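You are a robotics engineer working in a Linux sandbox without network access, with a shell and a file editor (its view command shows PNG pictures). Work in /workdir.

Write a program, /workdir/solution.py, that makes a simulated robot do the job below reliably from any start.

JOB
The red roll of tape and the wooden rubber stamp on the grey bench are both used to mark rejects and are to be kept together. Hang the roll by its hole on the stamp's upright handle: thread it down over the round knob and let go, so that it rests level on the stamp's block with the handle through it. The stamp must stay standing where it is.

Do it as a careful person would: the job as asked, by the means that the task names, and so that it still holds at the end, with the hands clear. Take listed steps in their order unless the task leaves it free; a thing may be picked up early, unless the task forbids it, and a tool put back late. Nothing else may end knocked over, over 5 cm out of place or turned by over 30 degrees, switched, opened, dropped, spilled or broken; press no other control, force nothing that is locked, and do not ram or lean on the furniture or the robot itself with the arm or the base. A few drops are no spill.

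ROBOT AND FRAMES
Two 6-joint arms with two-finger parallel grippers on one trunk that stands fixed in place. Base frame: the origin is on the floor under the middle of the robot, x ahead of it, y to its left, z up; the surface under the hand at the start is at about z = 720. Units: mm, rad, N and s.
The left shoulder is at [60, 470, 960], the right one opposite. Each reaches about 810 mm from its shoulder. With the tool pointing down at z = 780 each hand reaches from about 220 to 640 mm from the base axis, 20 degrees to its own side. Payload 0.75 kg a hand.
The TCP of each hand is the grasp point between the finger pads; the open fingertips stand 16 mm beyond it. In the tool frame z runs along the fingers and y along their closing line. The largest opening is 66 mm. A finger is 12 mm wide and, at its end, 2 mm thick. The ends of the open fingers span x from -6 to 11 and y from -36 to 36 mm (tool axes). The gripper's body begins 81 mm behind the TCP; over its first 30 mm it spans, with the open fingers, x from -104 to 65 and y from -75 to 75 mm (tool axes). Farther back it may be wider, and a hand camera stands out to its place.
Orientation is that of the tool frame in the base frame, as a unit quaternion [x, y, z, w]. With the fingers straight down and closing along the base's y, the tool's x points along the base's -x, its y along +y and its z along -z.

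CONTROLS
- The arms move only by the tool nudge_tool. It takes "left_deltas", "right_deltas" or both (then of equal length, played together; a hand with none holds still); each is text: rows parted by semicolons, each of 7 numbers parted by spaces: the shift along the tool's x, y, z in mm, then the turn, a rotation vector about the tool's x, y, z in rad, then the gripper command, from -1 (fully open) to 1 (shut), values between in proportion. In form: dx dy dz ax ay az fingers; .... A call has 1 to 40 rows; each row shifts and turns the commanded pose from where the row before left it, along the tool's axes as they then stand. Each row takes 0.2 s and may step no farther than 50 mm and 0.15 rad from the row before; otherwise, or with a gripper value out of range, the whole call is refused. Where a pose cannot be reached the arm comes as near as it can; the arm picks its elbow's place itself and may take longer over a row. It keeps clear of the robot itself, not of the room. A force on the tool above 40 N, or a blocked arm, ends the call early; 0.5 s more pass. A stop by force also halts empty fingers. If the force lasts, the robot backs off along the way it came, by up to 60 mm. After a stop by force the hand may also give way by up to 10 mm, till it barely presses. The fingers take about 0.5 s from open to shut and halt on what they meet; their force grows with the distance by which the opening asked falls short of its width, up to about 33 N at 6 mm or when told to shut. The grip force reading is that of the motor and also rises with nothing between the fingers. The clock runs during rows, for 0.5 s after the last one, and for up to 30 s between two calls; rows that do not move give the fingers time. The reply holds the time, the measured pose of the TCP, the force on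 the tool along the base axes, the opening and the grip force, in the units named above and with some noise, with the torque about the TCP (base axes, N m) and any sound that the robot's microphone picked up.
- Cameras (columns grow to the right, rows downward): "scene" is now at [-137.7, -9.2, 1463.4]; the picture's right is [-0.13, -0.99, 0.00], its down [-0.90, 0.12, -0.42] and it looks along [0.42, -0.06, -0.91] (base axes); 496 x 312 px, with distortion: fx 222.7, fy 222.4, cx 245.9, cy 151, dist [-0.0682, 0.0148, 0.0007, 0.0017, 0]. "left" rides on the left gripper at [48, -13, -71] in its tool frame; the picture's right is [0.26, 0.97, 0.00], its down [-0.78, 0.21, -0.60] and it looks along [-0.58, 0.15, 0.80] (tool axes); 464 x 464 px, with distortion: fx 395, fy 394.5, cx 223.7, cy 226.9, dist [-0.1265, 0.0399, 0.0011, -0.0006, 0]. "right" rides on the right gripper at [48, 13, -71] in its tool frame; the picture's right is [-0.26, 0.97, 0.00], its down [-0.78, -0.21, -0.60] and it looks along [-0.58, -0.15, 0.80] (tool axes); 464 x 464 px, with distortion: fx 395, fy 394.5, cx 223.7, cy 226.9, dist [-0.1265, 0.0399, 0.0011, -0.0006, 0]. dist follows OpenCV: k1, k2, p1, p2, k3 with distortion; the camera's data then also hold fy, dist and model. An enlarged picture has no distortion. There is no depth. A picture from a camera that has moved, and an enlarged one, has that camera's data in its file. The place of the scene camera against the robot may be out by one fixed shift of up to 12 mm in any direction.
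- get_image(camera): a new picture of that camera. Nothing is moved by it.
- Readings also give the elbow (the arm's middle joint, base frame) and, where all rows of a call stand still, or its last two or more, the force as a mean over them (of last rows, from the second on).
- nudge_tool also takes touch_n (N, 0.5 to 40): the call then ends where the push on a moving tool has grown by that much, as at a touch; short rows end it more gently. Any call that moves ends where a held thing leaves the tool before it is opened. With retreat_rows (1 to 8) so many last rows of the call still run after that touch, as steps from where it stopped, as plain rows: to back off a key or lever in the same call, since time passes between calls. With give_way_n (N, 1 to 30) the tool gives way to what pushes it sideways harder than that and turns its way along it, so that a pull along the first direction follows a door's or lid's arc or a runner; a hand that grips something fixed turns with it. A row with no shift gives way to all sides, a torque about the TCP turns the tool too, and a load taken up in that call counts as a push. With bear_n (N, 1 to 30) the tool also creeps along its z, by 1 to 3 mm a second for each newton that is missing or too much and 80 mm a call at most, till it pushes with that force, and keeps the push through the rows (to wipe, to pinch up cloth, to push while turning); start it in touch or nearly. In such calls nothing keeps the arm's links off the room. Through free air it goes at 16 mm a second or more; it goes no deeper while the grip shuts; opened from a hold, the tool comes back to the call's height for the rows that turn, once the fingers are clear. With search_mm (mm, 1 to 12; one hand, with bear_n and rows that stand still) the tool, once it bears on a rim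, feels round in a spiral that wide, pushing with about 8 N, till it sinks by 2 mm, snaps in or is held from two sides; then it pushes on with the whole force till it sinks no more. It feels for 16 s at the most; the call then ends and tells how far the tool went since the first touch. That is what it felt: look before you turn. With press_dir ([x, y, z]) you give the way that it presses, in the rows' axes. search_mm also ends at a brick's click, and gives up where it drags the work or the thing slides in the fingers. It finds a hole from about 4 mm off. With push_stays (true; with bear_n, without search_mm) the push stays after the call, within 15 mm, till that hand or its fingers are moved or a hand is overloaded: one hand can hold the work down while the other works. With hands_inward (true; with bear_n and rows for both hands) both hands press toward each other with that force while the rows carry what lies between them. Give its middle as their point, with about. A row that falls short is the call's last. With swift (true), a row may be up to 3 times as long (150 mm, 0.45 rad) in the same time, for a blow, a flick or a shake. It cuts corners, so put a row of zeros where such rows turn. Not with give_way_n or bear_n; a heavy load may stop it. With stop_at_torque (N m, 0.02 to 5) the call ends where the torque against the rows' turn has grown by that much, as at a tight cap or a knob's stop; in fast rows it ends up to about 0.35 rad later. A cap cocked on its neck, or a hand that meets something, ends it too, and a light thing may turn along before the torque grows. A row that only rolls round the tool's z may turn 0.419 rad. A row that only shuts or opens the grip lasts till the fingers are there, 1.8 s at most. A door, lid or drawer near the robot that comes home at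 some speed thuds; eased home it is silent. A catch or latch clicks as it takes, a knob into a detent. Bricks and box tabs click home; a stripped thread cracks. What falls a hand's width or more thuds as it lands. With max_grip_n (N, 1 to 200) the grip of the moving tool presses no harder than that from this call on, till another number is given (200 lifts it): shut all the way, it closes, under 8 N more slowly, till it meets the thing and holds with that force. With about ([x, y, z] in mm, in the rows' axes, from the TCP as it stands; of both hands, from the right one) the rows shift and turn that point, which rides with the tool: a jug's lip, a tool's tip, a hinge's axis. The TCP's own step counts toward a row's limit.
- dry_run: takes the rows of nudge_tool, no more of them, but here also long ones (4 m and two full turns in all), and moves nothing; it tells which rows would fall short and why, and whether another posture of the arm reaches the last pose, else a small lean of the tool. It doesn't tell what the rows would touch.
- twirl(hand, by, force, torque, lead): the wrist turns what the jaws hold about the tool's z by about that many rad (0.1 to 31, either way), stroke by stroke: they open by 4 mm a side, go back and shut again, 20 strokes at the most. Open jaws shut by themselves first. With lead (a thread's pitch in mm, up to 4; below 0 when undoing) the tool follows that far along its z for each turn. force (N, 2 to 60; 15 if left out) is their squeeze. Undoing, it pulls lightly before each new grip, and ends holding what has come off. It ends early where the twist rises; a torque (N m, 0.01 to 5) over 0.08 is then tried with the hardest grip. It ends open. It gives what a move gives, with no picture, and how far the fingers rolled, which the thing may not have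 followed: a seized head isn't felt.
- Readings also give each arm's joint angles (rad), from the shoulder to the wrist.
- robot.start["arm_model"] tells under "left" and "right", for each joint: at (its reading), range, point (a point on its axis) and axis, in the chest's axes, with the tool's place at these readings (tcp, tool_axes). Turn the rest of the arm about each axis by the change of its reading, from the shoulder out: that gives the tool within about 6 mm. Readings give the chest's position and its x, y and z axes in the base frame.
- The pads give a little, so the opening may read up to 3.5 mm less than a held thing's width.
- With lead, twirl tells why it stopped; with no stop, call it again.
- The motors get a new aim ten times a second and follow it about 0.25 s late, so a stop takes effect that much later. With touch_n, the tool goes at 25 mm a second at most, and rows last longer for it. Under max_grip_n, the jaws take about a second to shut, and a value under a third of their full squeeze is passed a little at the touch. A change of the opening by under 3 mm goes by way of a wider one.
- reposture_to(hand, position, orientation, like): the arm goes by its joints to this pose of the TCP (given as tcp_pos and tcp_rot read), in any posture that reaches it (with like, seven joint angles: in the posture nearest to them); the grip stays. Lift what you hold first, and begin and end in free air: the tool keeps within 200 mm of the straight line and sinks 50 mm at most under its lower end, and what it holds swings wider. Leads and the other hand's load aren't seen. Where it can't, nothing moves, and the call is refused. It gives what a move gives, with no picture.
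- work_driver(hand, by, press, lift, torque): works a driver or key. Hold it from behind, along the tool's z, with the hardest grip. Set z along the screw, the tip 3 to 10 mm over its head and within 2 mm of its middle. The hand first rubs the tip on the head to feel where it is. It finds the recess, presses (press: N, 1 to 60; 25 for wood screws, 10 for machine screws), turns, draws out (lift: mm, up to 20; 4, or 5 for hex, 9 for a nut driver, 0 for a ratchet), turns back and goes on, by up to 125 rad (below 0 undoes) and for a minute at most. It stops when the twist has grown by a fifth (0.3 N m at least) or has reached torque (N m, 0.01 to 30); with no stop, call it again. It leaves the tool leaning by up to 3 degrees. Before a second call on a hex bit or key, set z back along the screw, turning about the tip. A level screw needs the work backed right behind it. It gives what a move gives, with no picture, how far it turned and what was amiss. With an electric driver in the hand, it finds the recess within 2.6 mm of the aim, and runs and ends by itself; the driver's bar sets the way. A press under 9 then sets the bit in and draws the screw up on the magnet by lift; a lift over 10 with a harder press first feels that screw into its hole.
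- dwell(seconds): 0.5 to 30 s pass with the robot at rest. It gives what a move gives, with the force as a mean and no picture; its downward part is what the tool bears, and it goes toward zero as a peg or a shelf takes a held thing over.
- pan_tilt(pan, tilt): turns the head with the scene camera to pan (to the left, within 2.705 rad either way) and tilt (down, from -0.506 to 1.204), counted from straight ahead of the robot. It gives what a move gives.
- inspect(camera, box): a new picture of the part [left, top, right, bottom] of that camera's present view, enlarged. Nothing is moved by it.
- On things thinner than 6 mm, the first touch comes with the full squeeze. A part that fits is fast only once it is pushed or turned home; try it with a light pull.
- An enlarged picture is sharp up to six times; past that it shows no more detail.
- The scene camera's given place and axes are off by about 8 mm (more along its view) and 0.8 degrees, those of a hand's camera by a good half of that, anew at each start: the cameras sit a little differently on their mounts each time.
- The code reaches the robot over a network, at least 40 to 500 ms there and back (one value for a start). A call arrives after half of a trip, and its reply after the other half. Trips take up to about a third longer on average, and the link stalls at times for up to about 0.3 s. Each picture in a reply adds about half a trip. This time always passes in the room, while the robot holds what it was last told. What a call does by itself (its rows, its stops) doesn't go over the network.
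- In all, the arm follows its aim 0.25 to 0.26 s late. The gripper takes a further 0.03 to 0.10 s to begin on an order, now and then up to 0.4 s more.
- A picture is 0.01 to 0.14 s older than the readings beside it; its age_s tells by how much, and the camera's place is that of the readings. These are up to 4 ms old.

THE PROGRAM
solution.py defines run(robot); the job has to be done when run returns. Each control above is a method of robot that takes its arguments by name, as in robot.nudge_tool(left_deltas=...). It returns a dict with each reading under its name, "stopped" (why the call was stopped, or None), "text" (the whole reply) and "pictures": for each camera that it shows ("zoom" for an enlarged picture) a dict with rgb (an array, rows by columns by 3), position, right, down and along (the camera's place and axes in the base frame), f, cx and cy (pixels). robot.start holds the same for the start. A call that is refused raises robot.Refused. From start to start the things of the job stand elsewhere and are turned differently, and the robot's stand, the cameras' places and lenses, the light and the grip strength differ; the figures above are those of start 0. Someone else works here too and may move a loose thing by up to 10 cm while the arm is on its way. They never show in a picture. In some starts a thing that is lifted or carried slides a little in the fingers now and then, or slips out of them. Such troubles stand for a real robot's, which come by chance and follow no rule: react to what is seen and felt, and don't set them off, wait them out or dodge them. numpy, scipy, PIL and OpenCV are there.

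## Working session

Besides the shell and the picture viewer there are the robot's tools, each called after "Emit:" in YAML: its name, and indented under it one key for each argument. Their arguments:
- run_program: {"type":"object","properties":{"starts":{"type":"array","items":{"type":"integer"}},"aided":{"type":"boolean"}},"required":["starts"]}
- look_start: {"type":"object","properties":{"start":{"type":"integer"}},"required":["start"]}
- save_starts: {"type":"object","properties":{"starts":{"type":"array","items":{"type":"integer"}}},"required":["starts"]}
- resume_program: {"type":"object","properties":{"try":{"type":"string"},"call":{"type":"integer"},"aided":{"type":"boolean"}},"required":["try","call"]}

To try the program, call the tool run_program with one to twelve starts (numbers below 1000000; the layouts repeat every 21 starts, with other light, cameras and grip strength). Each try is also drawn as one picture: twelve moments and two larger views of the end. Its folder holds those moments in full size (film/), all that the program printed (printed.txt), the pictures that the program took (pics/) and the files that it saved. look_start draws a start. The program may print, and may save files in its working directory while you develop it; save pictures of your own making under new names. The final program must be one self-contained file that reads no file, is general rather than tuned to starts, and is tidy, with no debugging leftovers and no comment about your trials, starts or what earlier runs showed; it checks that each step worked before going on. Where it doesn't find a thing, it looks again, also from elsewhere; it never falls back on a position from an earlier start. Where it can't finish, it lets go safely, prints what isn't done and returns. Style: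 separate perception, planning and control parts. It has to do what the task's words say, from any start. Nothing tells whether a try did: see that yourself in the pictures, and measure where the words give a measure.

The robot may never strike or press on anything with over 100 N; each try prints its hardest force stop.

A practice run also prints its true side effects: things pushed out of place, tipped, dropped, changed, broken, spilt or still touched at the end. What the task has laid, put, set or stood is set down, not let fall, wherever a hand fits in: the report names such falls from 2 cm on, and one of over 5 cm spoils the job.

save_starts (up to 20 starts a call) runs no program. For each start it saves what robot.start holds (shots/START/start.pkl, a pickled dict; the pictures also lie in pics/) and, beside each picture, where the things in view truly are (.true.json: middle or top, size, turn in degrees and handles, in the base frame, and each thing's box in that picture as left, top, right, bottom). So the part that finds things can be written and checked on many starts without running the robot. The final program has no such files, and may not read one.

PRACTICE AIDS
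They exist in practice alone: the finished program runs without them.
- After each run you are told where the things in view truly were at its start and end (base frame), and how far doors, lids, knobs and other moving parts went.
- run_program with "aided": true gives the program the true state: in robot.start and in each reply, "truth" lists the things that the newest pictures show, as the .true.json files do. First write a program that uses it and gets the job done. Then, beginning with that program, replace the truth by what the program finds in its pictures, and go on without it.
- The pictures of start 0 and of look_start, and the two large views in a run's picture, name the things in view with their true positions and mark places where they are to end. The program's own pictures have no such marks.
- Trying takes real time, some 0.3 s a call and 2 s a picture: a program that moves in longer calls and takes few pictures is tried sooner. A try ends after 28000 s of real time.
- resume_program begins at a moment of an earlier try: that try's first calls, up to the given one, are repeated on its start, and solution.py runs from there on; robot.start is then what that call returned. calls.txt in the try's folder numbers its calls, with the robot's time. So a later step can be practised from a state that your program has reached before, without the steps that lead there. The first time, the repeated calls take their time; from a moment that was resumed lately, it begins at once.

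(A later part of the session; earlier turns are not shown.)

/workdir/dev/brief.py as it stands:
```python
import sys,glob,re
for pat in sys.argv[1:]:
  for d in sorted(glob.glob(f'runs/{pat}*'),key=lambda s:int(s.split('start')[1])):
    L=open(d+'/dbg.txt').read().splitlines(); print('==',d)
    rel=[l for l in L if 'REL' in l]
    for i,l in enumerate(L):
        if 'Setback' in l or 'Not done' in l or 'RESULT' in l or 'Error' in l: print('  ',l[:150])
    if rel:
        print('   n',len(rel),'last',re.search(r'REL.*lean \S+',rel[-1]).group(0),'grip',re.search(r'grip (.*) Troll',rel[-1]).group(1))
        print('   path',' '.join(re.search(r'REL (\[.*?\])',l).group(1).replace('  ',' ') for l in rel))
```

```bash
cd /workdir && ls dev && wc -l dev/p*.py && cat dev/build.sh && python3 dev/brief.py 041 | head -150
```

```text
base.py
brief.py
build.sh
collect.py
contrast.py
exp1.py
exp2.py
fall.py
fall2.pkl
fall2.py
final.py
fingers.py
fit_plate.py
fit_plate2.py
fit_plate3.py
fitfinger.py
fitplay.py
fitshape.py
fjoint.py
fstat.pkl
fstat.py
kin.py
leads.py
low.py
low2.py
lowview.py
masks.py
notes.py
overlay.py
p1_perception.py
p1_perception_v4.bak
p1_v3.bak
p2_planning.py
p2_planning_v4.bak
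p2_v3.bak
p3_control.py
p3_control_v4.bak
p3_v3.bak
p4_debug.py
per0.py
plate.pkl
plot.py
refind.py
replay.py
sheet.py
solution_run022.py
solution_run032.py
sub.py
test_find.py
test_plan.py
tr.py
x_faults.py
x_modes.py
x_offcentre.py
  425 dev/p1_perception.py
  269 dev/p2_planning.py
  475 dev/p3_control.py
   55 dev/p4_debug.py
   74 dev/per0.py
    7 dev/plot.py
 1305 total
cd /workdir; cat dev/p1_perception.py dev/p2_planning.py dev/p3_control.py > dev/final.py
if [ "$1" = final ]; then cp dev/final.py solution.py; else cat dev/final.py dev/p4_debug.py > solution.py; fi
python3 -m py_compile solution.py
== runs/041_start125
   [17 27s] Setback: the roll has moved.
   [67 92s] RESULT [ 2.9 -0.8  6.7] 1.1 T rel[ 2.6 -1.8  9. ] tilt 0 st[416.0, 88.0, 759.0] 0
   n 8 last REL [-1.1  4.  18.1] err [0.4 0.8 1.1] lean 19.6 grip [ 2.9 33.3 13.3] [-3.7 -0.6] w 11.1
   path [ 1.7  3.4 104.3] [ 0.5 3. 91.3] [ 0.1 3.4 80.6] [ 1.2 4.6 65. ] [-0.  2.2 52.4] [-2.1 5.4 36.4] [ 1.  1.7 31.8] [-1.1 4. 18.1]
== runs/041_start134
   [88 145s] RESULT [-3.7 -2.2  6.1] 1.1 T rel[-0.8 -2.7  9. ] tilt 0 st[333.0, 123.0, 759.0] 0
   n 8 last REL [-0.1  5.2 16.2] err [-1.3  1.1  1.2] lean 19.8 grip [  2.6 -33.2   8.5] [0.2 0.2] w 11.2
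   path [ 1.7  4.3 104.1] [ 1.6 3.6 91.7] [ 1.3 4. 78.8] [ 0.2 3.7 60.6] [-0.7 1.6 52.5] [-0.2 4.9 38.7] [ 0.8 8. 30. ] [-0.1 5.2 16.2]
== runs/041_start138
   [51 68s] RESULT [ 0.6 -3.2  6.5] 0.8 T rel[0.6 4.2 9. ] tilt 0 st[330.0, 3.0, 759.0] 0
   n 8 last REL [ 1.2  4.1 15.6] err [ 0.1 -2.2 -1.4] lean 19.9 grip [ 3.5 33.4 13.4] [-2.6 -0.6] w 11.0
   path [-1.1 2.1 99.6] [-2.9 2.6 91.9] [-0.4 5.2 80.1] [ 0.  4.8 62.1] [-1.  3.7 53.4] [ 0.9 4.3 38.3] [ 0.5 1.7 30.2] [ 1.2 4.1 15.6]
```

```bash
cd /workdir && cat dev/p2_planning.py
```

```text
# ======================================================================================
# Planning
# ======================================================================================

TRAVEL_Z = 860.0  # the TCP's height for moves across the bench
GRIP_DEPTH = 14.0  # how far the fingertips reach down the roll's wall
GRASP_OPENING, NARROW_OPENING = 32.0, 22.0  # at the latter, the wall just cannot wedge between the fingers
LEANS = np.radians([20.0, 28.0])  # of the roll as it is threaded
OFFSET = 3.5  # of the roll from the handle toward its pinched side, as room for the inner finger
HOVER_HEIGHT = HANDLE_HEIGHT + 43  # of the roll over the block, as it comes to the knob
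MOST_SLANT = np.radians(10)  # a thing that seems to slant more than this really does
RELAY_COST = 2.0  # of passing the roll from hand to hand, on the scale of awkwardness()

# In the tool's frame: balls (x, y, z, radius) that enclose the hand, and the lowest points of its camera.
HAND_BALLS = np.array([[0, 30, -15, 40], [0, -30, -15, 40], [0, 38, -80, 55], [0, -38, -80, 55],
                       [60, 0, -80, 25], [-100, 0, -115, 35]], float)
CAMERA_POINTS = np.array([[45.0, 0, -50], [70, 0, -60]])
PLATE_FRONT, PLATE_TOP = 160.0, 830.0  # of the robot's own plate, which the hands must keep clear of


class Kinematics:
    """One arm's joints, from the model that the robot reports."""
    JOINTS = [0, 1, 3, 4, 5, 6]

    def __init__(self, start, side):
        model = start["arm_model"][side]
        chest = Pose(np.array(start["chest position"]), np.array(start["chest axes"]).T)
        self.at = np.array(model["at"])[self.JOINTS]
        self.points = chest.apply(np.array(model["point"])[self.JOINTS])
        self.axes = unit(np.array(model["axis"])[self.JOINTS] @ chest.R.T)
        self.tool = chest @ Pose(np.array(model["tcp"]), np.array(model["tool_axes"]).T)
        self.tool.R = Rotation.from_matrix(self.tool.R).as_matrix()
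        self.shoulder = self.points[1]
        self.reach = np.linalg.norm(np.diff(self.points[[1, 2, 4]], axis=0), axis=1).sum()  # of the wrist
        # Keep off the stops, the stretched elbow and the straight wrist.
        self.low, self.high = (np.array(model["range"])[self.JOINTS] + [0.15, -0.15]).T
        self.low[2:5] = 0.3, -1.3, 0.25
        self.high[3] = 1.3

    def forward(self, q):
        """The tool's pose and the Jacobian."""
        link = Pose(np.zeros(3), np.eye(3))
        points, axes = [], []
        for point, axis, R in zip(self.points, self.axes, turn(self.axes * (q - self.at)[:, None])):
            points.append(link.apply(point))
            axes.append(link.R @ axis)
            link = link @ Pose(point - R @ point, R)
        tool = link @ self.tool
        return tool, np.hstack([np.cross(axes, tool.p - np.array(points)), axes]).T

    def inverse(self, pose, q):
        """Joint angles for the pose, found from q on, or None."""
        for _ in range(25):
            tool, jacobian = self.forward(q)
            error = np.r_[pose.p - tool.p, turn_vector(pose.R @ tool.R.T)]
            step = np.linalg.lstsq(jacobian, error, rcond=None)[0]
            if np.abs(step).max() < 1e-4:
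                return q + step
            q = q + step / max(1.0, np.abs(step[:5]).max() / 0.4)
        return None

    def posture(self, pose):
        """Joint angles within the comfortable range for the pose, or None."""
        wrist = pose.apply([0, 0, -np.linalg.norm(self.tool.p - self.points[4])])
        if np.linalg.norm(wrist - self.shoulder) > self.reach:
            return None
        seed = self.at.copy()
        seed[5] += turn_vector(pose.R @ self.tool.R.T) @ self.axes[5]
        q = self.inverse(pose, seed)
        if q is None:
            return None
        q[5] = (q[5] + np.pi) % (2 * np.pi) - np.pi
        return q if ((self.low < q) & (q < self.high)).all() else None


def awkwardness(arm, tool):
    """What speaks against a pose: strained joints, the hand near the plate or far ahead, a snag met there."""
    tool = arm.as_read(tool)
    balls, radii = tool.apply(HAND_BALLS[:, :3]), HAND_BALLS[:, 3]
    room = (np.linalg.norm(np.maximum(balls[:, ::2] - [PLATE_FRONT, PLATE_TOP], 0), axis=1) - radii).min()
    q = arm.kinematics.posture(tool) if room > 2 else None
    if q is None:
        return np.inf
    strain = 5 * max(0, 0.8 - q[2]) + 2 * max(0, abs(q[5]) - 2.2) + 2 * max(0, 0.6 - q[4])
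    snags = sum(np.linalg.norm(snag.p - tool.p) + 60 * turn_between(snag.R, tool.R) < 50 for snag in arm.snags)
    return strain + max(0, 20 - room) / 8 + ((balls[:, 0] + radii).max() - tool.p[0]) / 200 + 3 * snags


def cheapest(options):
    """The best of some (cost, plan) pairs as such a pair; the plan is None if none is feasible."""
    return min((o for o in options if np.isfinite(o[0])), key=lambda o: o[0], default=(np.inf, None))


def plan_look(arm, point, distance, like=None):
    """A pose, turned like the given one if possible, whose camera sees the point past the fingers."""
    aim = np.array([-0.3 * np.sign(arm.camera.p[1]), -0.3, 1.0] if arm.grip else [0.0, -0.2, 1.0])
    like = (like or arm.pose).R
    options = []
    for tip in (0.0, 0.3, 0.6):
        for R in [like] + [turn(yaw * UP) @ TOOL_DOWN for yaw in np.arange(12) * np.pi / 6]:
            R = turn(unit(np.cross(point - arm.kinematics.shoulder, UP)) * tip) @ R
            camera = Pose(np.zeros(3), R) @ arm.camera
            tool = Pose(point - camera.apply(distance * unit(aim)), R)
            tool = tool.shifted(camera.R @ aim * min(0, (TRAVEL_Z - 10 - tool.p[2]) / (camera.R @ aim)[2]))
            options.append((awkwardness(arm, tool) + turn_between(like, R), tool))
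        best = cheapest(options)[1]
        if best:
            return best
    return None


def roll_frame(centre, normal, toward_grip):
    """The roll's frame: z through its hole, y toward the place where it is pinched."""
    x = unit(np.cross(toward_grip, normal))
    return Pose(np.array(centre, float), np.column_stack([x, np.cross(normal, x), normal]))


def grip_of(roll, tool):
    """The roll's frame in the tool's."""
    normal = roll.axis * -np.sign(roll.axis @ tool.axis)
    return tool.inverse() @ roll_frame(roll.p, normal, tool.apply(FINGERTIP) - roll.p)


def pinch(arm, tip=0.0):
    """The grip to aim for, with the roll on the camera's side and the tool tipped about its y."""
    side = np.sign(arm.camera.p[1])
    normal = turn([0, tip, 0]) @ -UP
    centre = FINGERTIP + [0, side * WALL_RADIUS, 0] + normal * (GRIP_DEPTH - ROLL_HALF_HEIGHT)
    return roll_frame(centre, normal, [0, -side, 0])


def grasp_pose(roll, bearing, grip):
    return roll_frame(roll.p, roll.axis, heading(bearing)) @ grip.inverse()


def room_to_stamp(tool, opening, stamp):
    """The least distance from the fingers' backs and the camera to the stamp."""
    if stamp is None:
        return np.inf
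    corners = FingersShape(opening).corners
    share = np.linspace(0, 1, 15)[:, None, None]
    edges = corners[:4] + share * (corners[4:] - corners[:4])
    backs = np.concatenate([edges[:, [1, 3]], edges[:, [1, 3]].mean(1, keepdims=True)], 1).reshape(-1, 3)
    points = (stamp.inverse() @ tool).apply(np.vstack([backs, backs * [1, -1, 1], CAMERA_POINTS]))
    handle = np.linalg.norm(points[:, None] - np.outer(STAMP.balls[:, 0], UP), axis=2) - STAMP.balls[:, 1]
    block = (np.abs(points + BLOCK_HEIGHT * UP) - [BLOCK_HALF_LENGTH, BLOCK_HALF_WIDTH, BLOCK_HEIGHT]).max(1)
    return min(handle.min(), block.min())


def threaded(roll, stamp):
    """Is the handle in the roll's hole?"""
    return apart(roll.p, stamp.p) < HOLE_RADIUS - 3


@dataclass
class Grasp:
    """How the roll is picked up: the pinched place's bearing, the grip, and the tool's outward lean."""
    bearing: float
    grip: Pose
    lean: float
    opening: float

    def tool_pose(self, roll):
        R = turn([-self.lean * np.sign(self.grip.p[1]), 0, 0])
        return grasp_pose(roll, self.bearing, self.grip) @ Pose(FINGERTIP - R @ FINGERTIP, R)


def plan_grasp(arm, roll, stamp):
    """Cost and Grasp. With the handle in the hole, the fingers come in leaning and nearly shut."""
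    to_shoulder = arm.kinematics.shoulder - roll.p
    leans, opening = ((0.0, 0.15, 0.3), NARROW_OPENING) if threaded(roll, stamp) else ((0.0,), GRASP_OPENING)
    for tips in ((0.0,), (-0.25, 0.25), (-0.5, 0.5)):
        options = []
        for tip, lean, offset in product(tips, leans, np.arange(-8, 8) * np.pi / 8):
            grasp = Grasp(np.arctan2(to_shoulder[1], to_shoulder[0]) + offset, pinch(arm, tip), lean, opening)
            tool = grasp.tool_pose(roll)
            room = room_to_stamp(tool, opening, stamp)
            if room > 0:
                strain = max(awkwardness(arm, tool), awkwardness(arm, tool.shifted(100 * UP)))
                crowding = max(0, 25 - room) / 25 + max(0, 6 - room) / 3
                options.append((strain + crowding + 0.2 * abs(offset) + 8 * abs(tip) + lean, grasp))
        cost, grasp = cheapest(options)
        if grasp:
            break
    return cost, grasp


def sound(grip):
    """Do the fingers still hold the wall deeply and squarely enough to thread the roll?"""
    fingertip = grip.inverse().apply(FINGERTIP)
    return ROLL_HALF_HEIGHT - fingertip[2] > 7 and angle_between(grip.axis, -UP) < 0.6


@dataclass
class Threading:
    """How the roll goes over the handle: the pinched place's bearing in the stamp's frame, and the lean."""
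    bearing: float
    lean: float

    def roll_pose(self, stamp, height):
        """The roll about the handle, pinched side low, its middle that high over the block."""
        out = heading(self.bearing)
        normal = UP * np.cos(self.lean) + out * np.sin(self.lean)
        return stamp @ roll_frame(OFFSET * out + height * UP, normal, out)

    @property
    def seat(self):
        """The height of the roll's middle at which it meets the block."""
        roll = self.roll_pose(Pose(np.zeros(3), np.eye(3)), 0)
        corners = box_corners((-1, 1), (-1, 1), (0,)) * [BLOCK_HALF_LENGTH - 1, BLOCK_HALF_WIDTH - 1, 0]
        return (ROLL_HALF_HEIGHT + roll.inverse().apply(corners)[:, 2].max()) / np.cos(self.lean)


def plan_threading(arm, stamp, grip):
    """Cost and Threading. Across the block the roll has room, so it is pinched on that side if possible."""
    for lean in LEANS:
        options = []
        for bearing in np.arange(24) * np.pi / 12:
            way = Threading(bearing, lean)
            strain = max(awkwardness(arm, way.roll_pose(stamp, height) @ grip.inverse())
                         for height in (ROLL_HALF_HEIGHT, HOVER_HEIGHT))
            options.append((strain + 3 * abs(np.cos(bearing)) + 15 * (lean - LEANS[0]), way))
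        cost, way = cheapest(options)
        if way:
            break
    return cost, way


def plan_unthreading(arm, stamp):
    """The pose in which a roll just pinched on the stamp stands free about the handle, or None."""
    out = stamp.R.T @ (arm.pose @ arm.grip).R[:, 1]
    way = Threading(np.arctan2(out[1], out[0]), LEANS[0])
    tool = way.roll_pose(stamp, way.seat + 8) @ arm.grip.inverse()
    return tool if np.isfinite(awkwardness(arm, tool)) else None


def plan_spot(view, giver, grip, taker, roll, stamp):
    """A bare spot where one arm can set the roll down and the taker pick it up, or None."""
    nearest = min(roll.p[0], stamp.p[0]) - 60
    spots = box_corners(np.arange(nearest, nearest + 260, 20), np.arange(-300, 301, 20), (BENCH_Z,))
    stretch = np.maximum(*(apart(spots, arm.kinematics.shoulder) for arm in (giver, taker)))
    costs = (np.maximum(stretch - 550, 0) + np.maximum(140 - apart(spots, stamp.p), 0)
             + np.maximum(PLATE_FRONT + 130 - spots[:, 0], 0) + 0.1 * apart(spots, roll.p))
    spots = spots[np.argsort(costs)]
    spots = spots[apart(spots, stamp.p) > 100][:150]
    for spot in spots[bare_bench(view, spots, ROLL_RADIUS + 20, None if giver.grip else roll)][:8]:
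        lying = Pose(spot + ROLL_HALF_HEIGHT * UP, np.eye(3))
        if plan_set_down(giver, lying, grip, stamp) is not None and plan_grasp(taker, lying, stamp)[1]:
            return lying
    return None


def plan_set_down(arm, lying, grip, stamp):
    """The bearing of the pinched place with which the arm can lay the roll there, or None."""
    options = []
    for bearing in np.arange(16) * np.pi / 8:
        tool = grasp_pose(lying, bearing, grip)
        crowding = max(0, 30 - room_to_stamp(tool, GRASP_OPENING, stamp)) / 8
        strain = max(awkwardness(arm, tool), awkwardness(arm, tool.shifted(100 * UP)))
        options.append((strain + crowding + 0.3 * turn_between(arm.pose.R, tool.R), bearing))
    return cheapest(options)[1]


def hangs_level(roll, stamp):
    """Does the stamp stand, and the roll rest level on its block with the handle through it?"""
    seated = abs(roll.p[2] - stamp.p[2] - ROLL_HALF_HEIGHT) < 8
    level = angle_between(roll.axis, stamp.axis) < np.radians(7)
    return threaded(roll, stamp) and seated and level and angle_between(stamp.axis, UP) < MOST_SLANT
```

```bash
cd /workdir && cat dev/p3_control.py
```

```text
# ======================================================================================
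# Control
# ======================================================================================

class Setback(Exception):
    """A step did not work; the job goes on from a fresh look."""


class Arm:
    """One arm. Poses are the read ones, with the tool's slant put right by what its camera saw."""
    # Half of the band in which friction holds each joint against its motor.
    PLAY = np.array([0.001, 0.019, 0.006, 0.0, 0.001, 0.0])
    MOST_BIAS = 0.045

    def __init__(self, robot, side):
        self.robot, self.side = robot, side
        self.kinematics = Kinematics(robot.start, side)
        self.note(robot.start)
        self.aim = self.read  # the commanded pose
        self.bias = np.zeros(6)  # the middle of each joint's band
        self.squeeze = -1.0
        self.level, self.bench_z = np.eye(3), BENCH_Z
        self.mount = self.read.inverse() @ camera_pose(robot.start["pictures"][side])
        self.camera, self.calibrated = self.mount, False
        self.grip = None  # the held roll's frame in the tool's
        self.grip_sound = False
        self.snags = []  # poses at which a move or a look came to nothing
        self.view_of(robot.start["pictures"][side])

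    def note(self, reply):
        self.read = Pose(np.array(reply[self.side + "_tcp_pos"]),
                         Rotation.from_quat(reply[self.side + "_tcp_rot"]).as_matrix())
        self.joints = np.array(reply[self.side + "_joint angles"])[Kinematics.JOINTS]
        self.opening = reply[self.side + "_grip_width"]

    @property
    def pose(self):
        return Pose(self.read.p, self.level @ self.read.R)

    def as_read(self, pose):
        return Pose(pose.p, self.level.T @ pose.R)

    def shun_this_pose(self):
        self.snags.append(self.read)

    def angles(self, read_pose, near=None):
        q = self.kinematics.inverse(read_pose, self.joints if near is None else near)
        if q is None:
            raise Setback(f"the {self.side} arm does not reach that far")
        return q

    # -- moving --------------------------------------------------------------------------

    def send(self, aims, rest):
        """Play commanded poses as rows, then so many rows of rest."""
        rows, last = [], self.aim
        for aim in aims:
            shift, twist = aim.p - last.p, turn_vector(last.R.T @ aim.R)
            parts = 1 + int(max(np.linalg.norm(shift) / 45, np.linalg.norm(twist) / 0.145))
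            for k in range(parts):
                rows.append(np.r_[(last.R @ turn(twist * k / parts)).T @ shift, twist] / parts)
            last = aim
        rows += [np.zeros(6)] * rest
        texts = [" ".join(f"{v:.5f}" for v in (*row, self.squeeze)) for row in rows]
        for first in range(0, len(texts), 40):
            reply = self.robot.nudge_tool(**{self.side + "_deltas": ";".join(texts[first:first + 40])})
            self.note(reply)
            fault = reply["stopped"] or next((key for key in reply if "out of reach" in key), None)
            if fault:
                self.aim = self.read
                self.shun_this_pose()
                raise Setback(f"the {self.side} arm did not get there ({fault})")
        self.aim = last

    def move(self, pose, pace=25.0):
        """One straight move of pace mm a row, with each joint led by its friction."""
        goal, start, q = self.as_read(pose), self.read, self.angles(self.read)
        end = self.kinematics.posture(goal)
        end = self.angles(goal) if end is None else end
        lead = self.angles(self.aim) - q
        count = 1 + int(max(np.linalg.norm(goal.p - start.p) / pace, np.abs(end - q).max() / 0.13))
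        first, aims, way = q, [], np.zeros(6)
        for share in np.arange(1, count + 1) / count:
            between = first + share * (end - first)
            pose = Pose(start.p + share * (goal.p - start.p), self.kinematics.forward(between)[0].R)
            step = self.angles(pose, between) - q
            way = np.where(np.abs(step) > 0.002 / count, np.sign(step), way)
            q = q + step
            aims.append(self.kinematics.forward(q + np.where(way != 0, self.bias + way * self.PLAY, lead))[0])
        self.send(aims, rest=2)

        reached = self.angles(self.read)
        lead = self.angles(self.aim) - reached
        slid = (way != 0) & (np.abs(reached - first) > 0.002)
        bias = np.where(slid, lead - way * self.PLAY, np.clip(self.bias, lead - self.PLAY, lead + self.PLAY))
        # More than sag explains means that the robot has set its commanded pose anew.
        self.bias = np.clip(bias, -self.MOST_BIAS, self.MOST_BIAS)
        if (self.bias != bias).any():
            self.aim = self.kinematics.forward(reached + lead + self.bias - bias)[0]

    def descend(self, tool_at, heights, look, tolerance):
        """Come down by steps, each of which also makes good what the last left over.

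        look() renews the estimates behind tool_at(height). If the tool ends farther off than the
        tolerance along its axes, the last steps are done again, so it never pushes on in contact.
        """
        for slack in (1.0, 1.2, 1.35, 1.5):
            for height in heights:
                self.move(tool_at(height), pace=8.0)
                look()
            if (np.abs(tool_at(heights[-1]).inverse().apply(self.pose.p)) < slack * np.array(tolerance)).all():
                return
            heights = heights[-3:]
        self.shun_this_pose()
        raise Setback(f"the {self.side} hand does not come to its place")

    def rise(self):
        if self.pose.p[2] < TRAVEL_Z - 25:
            self.move(self.pose.shifted((TRAVEL_Z - self.pose.p[2]) * UP), pace=15.0)

    def travel(self, pose):
        """Go up, across and down to the pose."""
        self.rise()
        if pose.p[2] < TRAVEL_Z - 25:
            self.move(pose.shifted((TRAVEL_Z - pose.p[2]) * UP), pace=35.0)
        self.move(pose, pace=35.0)

    def withdraw(self):
        """Draw the empty fingers back and up, and open them."""
        start, back = self.pose, unit(UP - self.pose.axis)
        if start.p[2] < TRAVEL_Z - 25:
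            for distance in (12, 30, 60):
                self.move(start.shifted(distance * back), pace=6.0)
        self.rise()
        self.set_opening(MAX_OPENING)

    def park(self):
        shoulder = self.kinematics.shoulder
        place = np.array([shoulder[0] + 270, 0.8 * shoulder[1], TRAVEL_Z + 130])
        if np.linalg.norm(self.pose.p - place) > 40:
            self.travel(Pose(place, TOOL_DOWN))

    def set_opening(self, width):
        self.squeeze = float(np.clip(1 - 2 * width / MAX_OPENING, -1, 1))
        self.send([], rest=3)

    # -- seeing --------------------------------------------------------------------------

    def look(self):
        return self.view_of(self.robot.get_image(camera=self.side)["pictures"][self.side])

    def view_of(self, picture):
        """A view from the hand. The first good sight of the fingertips calibrates the camera's place."""
        self.read = camera_pose(picture) @ self.mount.inverse()
        view = View(picture, self.pose @ self.camera)
        if not self.calibrated and self.opening > GRASP_OPENING - 5:
            seen = sight_fingers(view, self.pose, self.opening)
            if seen:
                self.camera, self.calibrated = seen.inverse() @ view.camera, True
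                view.camera = self.pose @ self.camera
        if self.calibrated:
            view.place_fingers(FingersShape(self.opening), self.pose)
        return view

    def level_by(self, shape, upright):
        """Take a thing that stands on the bench as plumb line and as gauge of the bench's height."""
        R = turn_onto(upright.axis, UP)
        self.level = R @ self.level
        upright = Pose(self.read.p - R @ self.read.p, R) @ upright
        self.bench_z = upright.p[2] - shape.rest_height
        return upright


class Job:
    """The job's steps, and what is known of the two things."""

    def __init__(self, robot):
        self.robot = robot
        self.arms = [Arm(robot, "left"), Arm(robot, "right")]
        self.roll = self.stamp = None  # where they were last seen to stand

    @property
    def holder(self):
        return next((arm for arm in self.arms if arm.grip), None)

    def other(self, arm):
        return self.arms[arm is self.arms[0]]

    # -- finding the things --------------------------------------------------------------

    def scene_view(self):
        """The bench in front of the robot, enlarged from the scene camera."""
        self.robot.pan_tilt(pan=0.0, tilt=1.0)
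        picture = self.robot.get_image(camera="scene")["pictures"]["scene"]
        corners = View(picture).project(box_corners((200, 600), (-400, 400), (BENCH_Z,)))
        box = np.clip([corners.min(0), corners.max(0)], 0, picture["rgb"].shape[1::-1]).astype(int)
        return View(self.robot.inspect(camera="scene", box=box.ravel().tolist())["pictures"]["zoom"])

    def surveys(self):
        """Views of the bench from one place after another. A held roll stays over the bench."""
        holder = self.holder
        if holder:
            yield self.scene_view()
            holder.travel(Pose(np.r_[self.roll.p[:2], TRAVEL_Z], holder.pose.R))
        else:
            for arm in self.arms:
                arm.park()
        yield self.scene_view()
        for ahead, aside in ((330, 60), (280, 260), (480, 120), (200, 60), (350, -120)):
            for arm in [holder] if holder else self.arms:
                point = np.array([ahead, aside * np.sign(arm.kinematics.shoulder[1]), BENCH_Z])
                stand = plan_look(arm, point, 380)
                if stand:
                    self.other(arm).park()
                    arm.travel(stand)
                    yield arm.look()

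    def search(self):
        """Find whichever of the two things has no known place."""
        for view in self.surveys():
            self.roll = self.roll or locate(ROLL, view)
            self.stamp = self.stamp or locate(STAMP, view)
            if self.roll and self.stamp:
                return
        raise Setback("the roll is not in sight" if self.stamp else "the stamp is not in sight")

    def examine(self, arm, shape, rough, like=None):
        """Bring the arm's camera before a thing and give its pose, or None if it is not about."""
        self.other(arm).park()
        near, far = 185, 330
        distance, seen = near, None
        for _ in range(6):
            stand = plan_look(arm, rough.apply(shape.middle), distance, like)
            if stand is None:
                return None
            arm.travel(stand)
            seen = find(shape, arm.look())
            if seen is None and distance == far:
                return None
            if seen and distance == near and apart(seen.pose.p, rough.p) < 50:
                if seen.whole and (arm.calibrated or arm.grip):
                    break
                arm.shun_this_pose()
            rough, distance = (seen.pose, near) if seen else (rough, far)
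        if seen is None:
            return None
        slant = angle_between(turn_onto(seen.pose.axis, UP) @ arm.level @ UP, UP)
        return arm.level_by(shape, seen.pose) if slant < MOST_SLANT and seen.whole else seen.pose

    def check_grip(self, arm):
        """Measure how the roll lies in the fingers now; gives the view."""
        view = arm.look()
        held = track_held(view, arm.pose @ arm.grip)
        if held is None:
            arm.send([], rest=3)
        if arm.opening < 6:
            arm.grip = self.roll = None
            arm.withdraw()
            raise Setback("the roll is not in the fingers")
        if held:
            arm.grip = grip_of(held.pose, arm.pose)
        arm.grip_sound = held is not None and sound(arm.grip)
        return view

    def hung(self, arm):
        """Look at the result, if need be from two distances, and tell whether it is right."""
        roll = stamp = None
        for distance in (170, 230):
            stand = plan_look(arm, self.stamp.apply(STAMP.middle), distance)
            if stand is None:
                break
            self.other(arm).park()
            arm.travel(stand)
            view = arm.look()
            expected = self.stamp.shifted(ROLL_HALF_HEIGHT * UP)
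            roll = track(ROLL, view, expected, leeway(10, 10, 0.2, 0.1)) or find(ROLL, view)
            if roll:
                view.place_roll(roll.pose)
            stamp = track(STAMP, view, self.stamp, leeway(8, 4, 0.05, 0.1)) or find(STAMP, view)
            if stamp and roll and hangs_level(roll.pose, stamp.pose):
                return True
        self.roll, self.stamp = roll and roll.pose, stamp and stamp.pose
        if not (roll and stamp):
            raise Setback("the roll and the stamp are not both to be seen there")
        return False

    # -- the steps -----------------------------------------------------------------------

    def pick(self, arm):
        """Pinch the roll's wall and lift it a little."""
        grasp = plan_grasp(arm, self.roll, self.stamp)[1]
        self.roll = self.examine(arm, ROLL, self.roll, grasp and grasp.tool_pose(self.roll))
        if self.roll is None:
            raise Setback("the roll is no longer where it was")
        if apart(self.roll.p, self.stamp.p) < 120:
            view = arm.look()
            view.place_roll(self.roll)
            seen = track(STAMP, view, self.stamp, leeway(8, 4, 0.1, 0.1)) or find(STAMP, view)
            self.stamp = seen.pose if seen else self.stamp
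        grasp = plan_grasp(arm, self.roll, self.stamp)[1]
        if grasp is None:
            raise Setback(f"the {arm.side} hand cannot get at the roll")
        on_stamp = threaded(self.roll, self.stamp)

        def tool_at(height):
            tool = grasp.tool_pose(self.roll)
            return tool.shifted(-height * tool.axis)

        def watch_roll():
            close = np.linalg.norm(arm.pose.p - tool_at(0).p) < 20
            sigma = leeway(2, 1, 0.005, 0.1) if close else leeway(6, 3, 0.01, 0.1)
            view = arm.look()
            seen = track(ROLL, view, self.roll, sigma) or find(ROLL, view)
            if seen is None or np.linalg.norm(seen.pose.p - self.roll.p) > 20:
                self.roll = None
                arm.shun_this_pose()
                arm.withdraw()
                raise Setback("the roll has moved")
            if on_stamp:
                self.stamp = self.stamp.shifted(seen.pose.p - self.roll.p)
            self.roll = Pose(seen.pose.p, self.roll.R)

        arm.set_opening(grasp.opening)
        arm.travel(tool_at(70))
        watch_roll()
        arm.descend(tool_at, (45, 26, 12, 0), watch_roll, (3, 3, 4))
        arm.set_opening(0)
        arm.grip = grasp.grip
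        upright = Pose(self.stamp.p, turn_onto(self.stamp.axis, UP) @ self.stamp.R)
        free = on_stamp and plan_unthreading(arm, upright)
        arm.move(free or arm.pose.shifted(20 * UP), pace=6.0)
        self.check_grip(arm)

    def let_go(self, arm, openings):
        self.roll, arm.grip = arm.pose @ arm.grip, None
        for opening in openings:
            arm.set_opening(opening)
        arm.withdraw()

    def set_down(self, arm, spot):
        """Lay the held roll on the bench there."""
        lying = Pose(np.r_[spot[:2], arm.bench_z + ROLL_HALF_HEIGHT], np.eye(3))
        bearing = plan_set_down(arm, lying, arm.grip, self.stamp)
        if bearing is None:
            raise Setback("the place for the roll is out of reach")
        arm.travel(grasp_pose(lying, bearing, arm.grip).shifted(100 * UP))
        for height in (35, 12, -1):
            self.check_grip(arm)
            arm.move(grasp_pose(lying, bearing, arm.grip).shifted(height * UP), pace=12.0)
        self.let_go(arm, [GRASP_OPENING])

    def relay(self, giver, taker):
        """Bring the roll to a bare spot from which the taker can pick it up."""
        grip = giver.grip or plan_grasp(giver, self.roll, self.stamp)[1].grip
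        spots = (plan_spot(view, giver, grip, taker, self.roll, self.stamp) for view in self.surveys())
        spot = next(filter(None, spots), None)
        if spot is None:
            raise Setback("there is no bare spot for the roll")
        if not giver.grip:
            self.pick(giver)
        self.set_down(giver, spot.p)

    def thread(self, arm):
        """Lower the held roll over the knob onto the block, and let go."""
        def plan():
            way = plan_threading(arm, self.stamp, arm.grip)[1]
            if way is None or not arm.grip_sound:
                raise Setback("this grip does not do for threading")
            return way

        def tool_at(height):
            return way.roll_pose(self.stamp, height) @ arm.grip.inverse()

        def watch():
            """Down to the knob, the stamp's place is measured; lower down too little of it shows."""
            view = self.check_grip(arm)
            if not arm.grip_sound:
                raise Setback("the roll has slid too far in the fingers")
            above = (arm.pose @ arm.grip).p[2] > self.stamp.p[2] + KNOB_HEIGHT
            seen = above and track(STAMP, view, self.stamp, leeway(1.5, 1, 0.005, 0.01))
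            if seen:
                self.stamp = Pose(seen.pose.p, self.stamp.R)
            elif not still_there(STAMP, view, self.stamp):
                self.stamp = None
                arm.shun_this_pose()
                arm.rise()
                raise Setback("the stamp has moved")

        way = plan()
        self.stamp = self.examine(arm, STAMP, self.stamp, tool_at(0))
        if self.stamp is None:
            raise Setback("the stamp is no longer where it was")
        if angle_between(self.stamp.axis, UP) > MOST_SLANT:
            raise Setback("the stamp does not stand upright")
        way = plan()
        arm.travel(tool_at(HOVER_HEIGHT + 12))
        arm.descend(tool_at, HOVER_HEIGHT - np.array([0, 12, 24]), watch, (2.5, 2.5, 6))
        arm.descend(tool_at, np.linspace(64, way.seat + 3, 5), watch, (1.6, 2.5, 3))
        self.let_go(arm, [(arm.opening + NARROW_OPENING) / 2, NARROW_OPENING])

    def choose_hanger(self):
        """The arm that is to thread the roll; a relay counts as an extra cost."""
        def cost(arm):
            if self.holder:
                fetch = 0.0 if arm.grip else RELAY_COST
            else:
                fetch = min(RELAY_COST, plan_grasp(arm, self.roll, self.stamp)[0])
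            return fetch + plan_threading(arm, self.stamp, arm.grip or pinch(arm))[0]

        hanger = cheapest((cost(arm), arm) for arm in self.arms)[1]
        if hanger is None:
            raise Setback("no hand reaches the stamp")
        return hanger

    def attempt(self):
        """One go at the job from the present state."""
        for arm in self.arms:
            if arm.grip:
                self.check_grip(arm)
            elif arm.opening < MAX_OPENING - 5:
                arm.withdraw()
        if not (self.roll and self.stamp):
            self.search()
        hanger = self.choose_hanger()
        if self.holder:
            if self.holder is not hanger or not hanger.grip_sound:
                self.relay(self.holder, hanger)
        elif threaded(self.roll, self.stamp) and self.hung(hanger):
            return
        else:
            helper = self.other(hanger)
            direct, by_helper = (plan_grasp(arm, self.roll, self.stamp)[0] for arm in (hanger, helper))
            if direct > max(RELAY_COST, by_helper):
                self.relay(helper, hanger)

        if not hanger.grip:
            self.pick(hanger)
        self.thread(hanger)
        if not self.hung(hanger):
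            raise Setback("the roll does not rest level on the block")

    def clear_hands(self):
        """Lay the roll down if it is still held, and take the hands out of the way."""
        if self.holder:
            self.check_grip(self.holder)
            if self.stamp:
                self.relay(self.holder, self.holder)
            else:
                self.set_down(self.holder, self.roll.p)
        for arm in self.arms:
            if arm.opening < MAX_OPENING - 5:
                arm.withdraw()
            arm.park()

    def persist(self, step, tries):
        """Repeat a step till it goes through; tells whether it did."""
        for _ in range(tries):
            try:
                step()
                return True
            except (Setback, self.robot.Refused) as setback:
                print(f"Setback: {setback}.")
        return False


def run(robot):
    job = Job(robot)
    if job.persist(job.attempt, 12):
        print("Done: the roll rests level on the stamp's block, with the handle through it.")
    else:
        print("Not done: the roll does not hang level on the stamp's handle.")
    if not job.persist(job.clear_hands, 3):
        print("Not done: the hands could not be taken clear.")
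```

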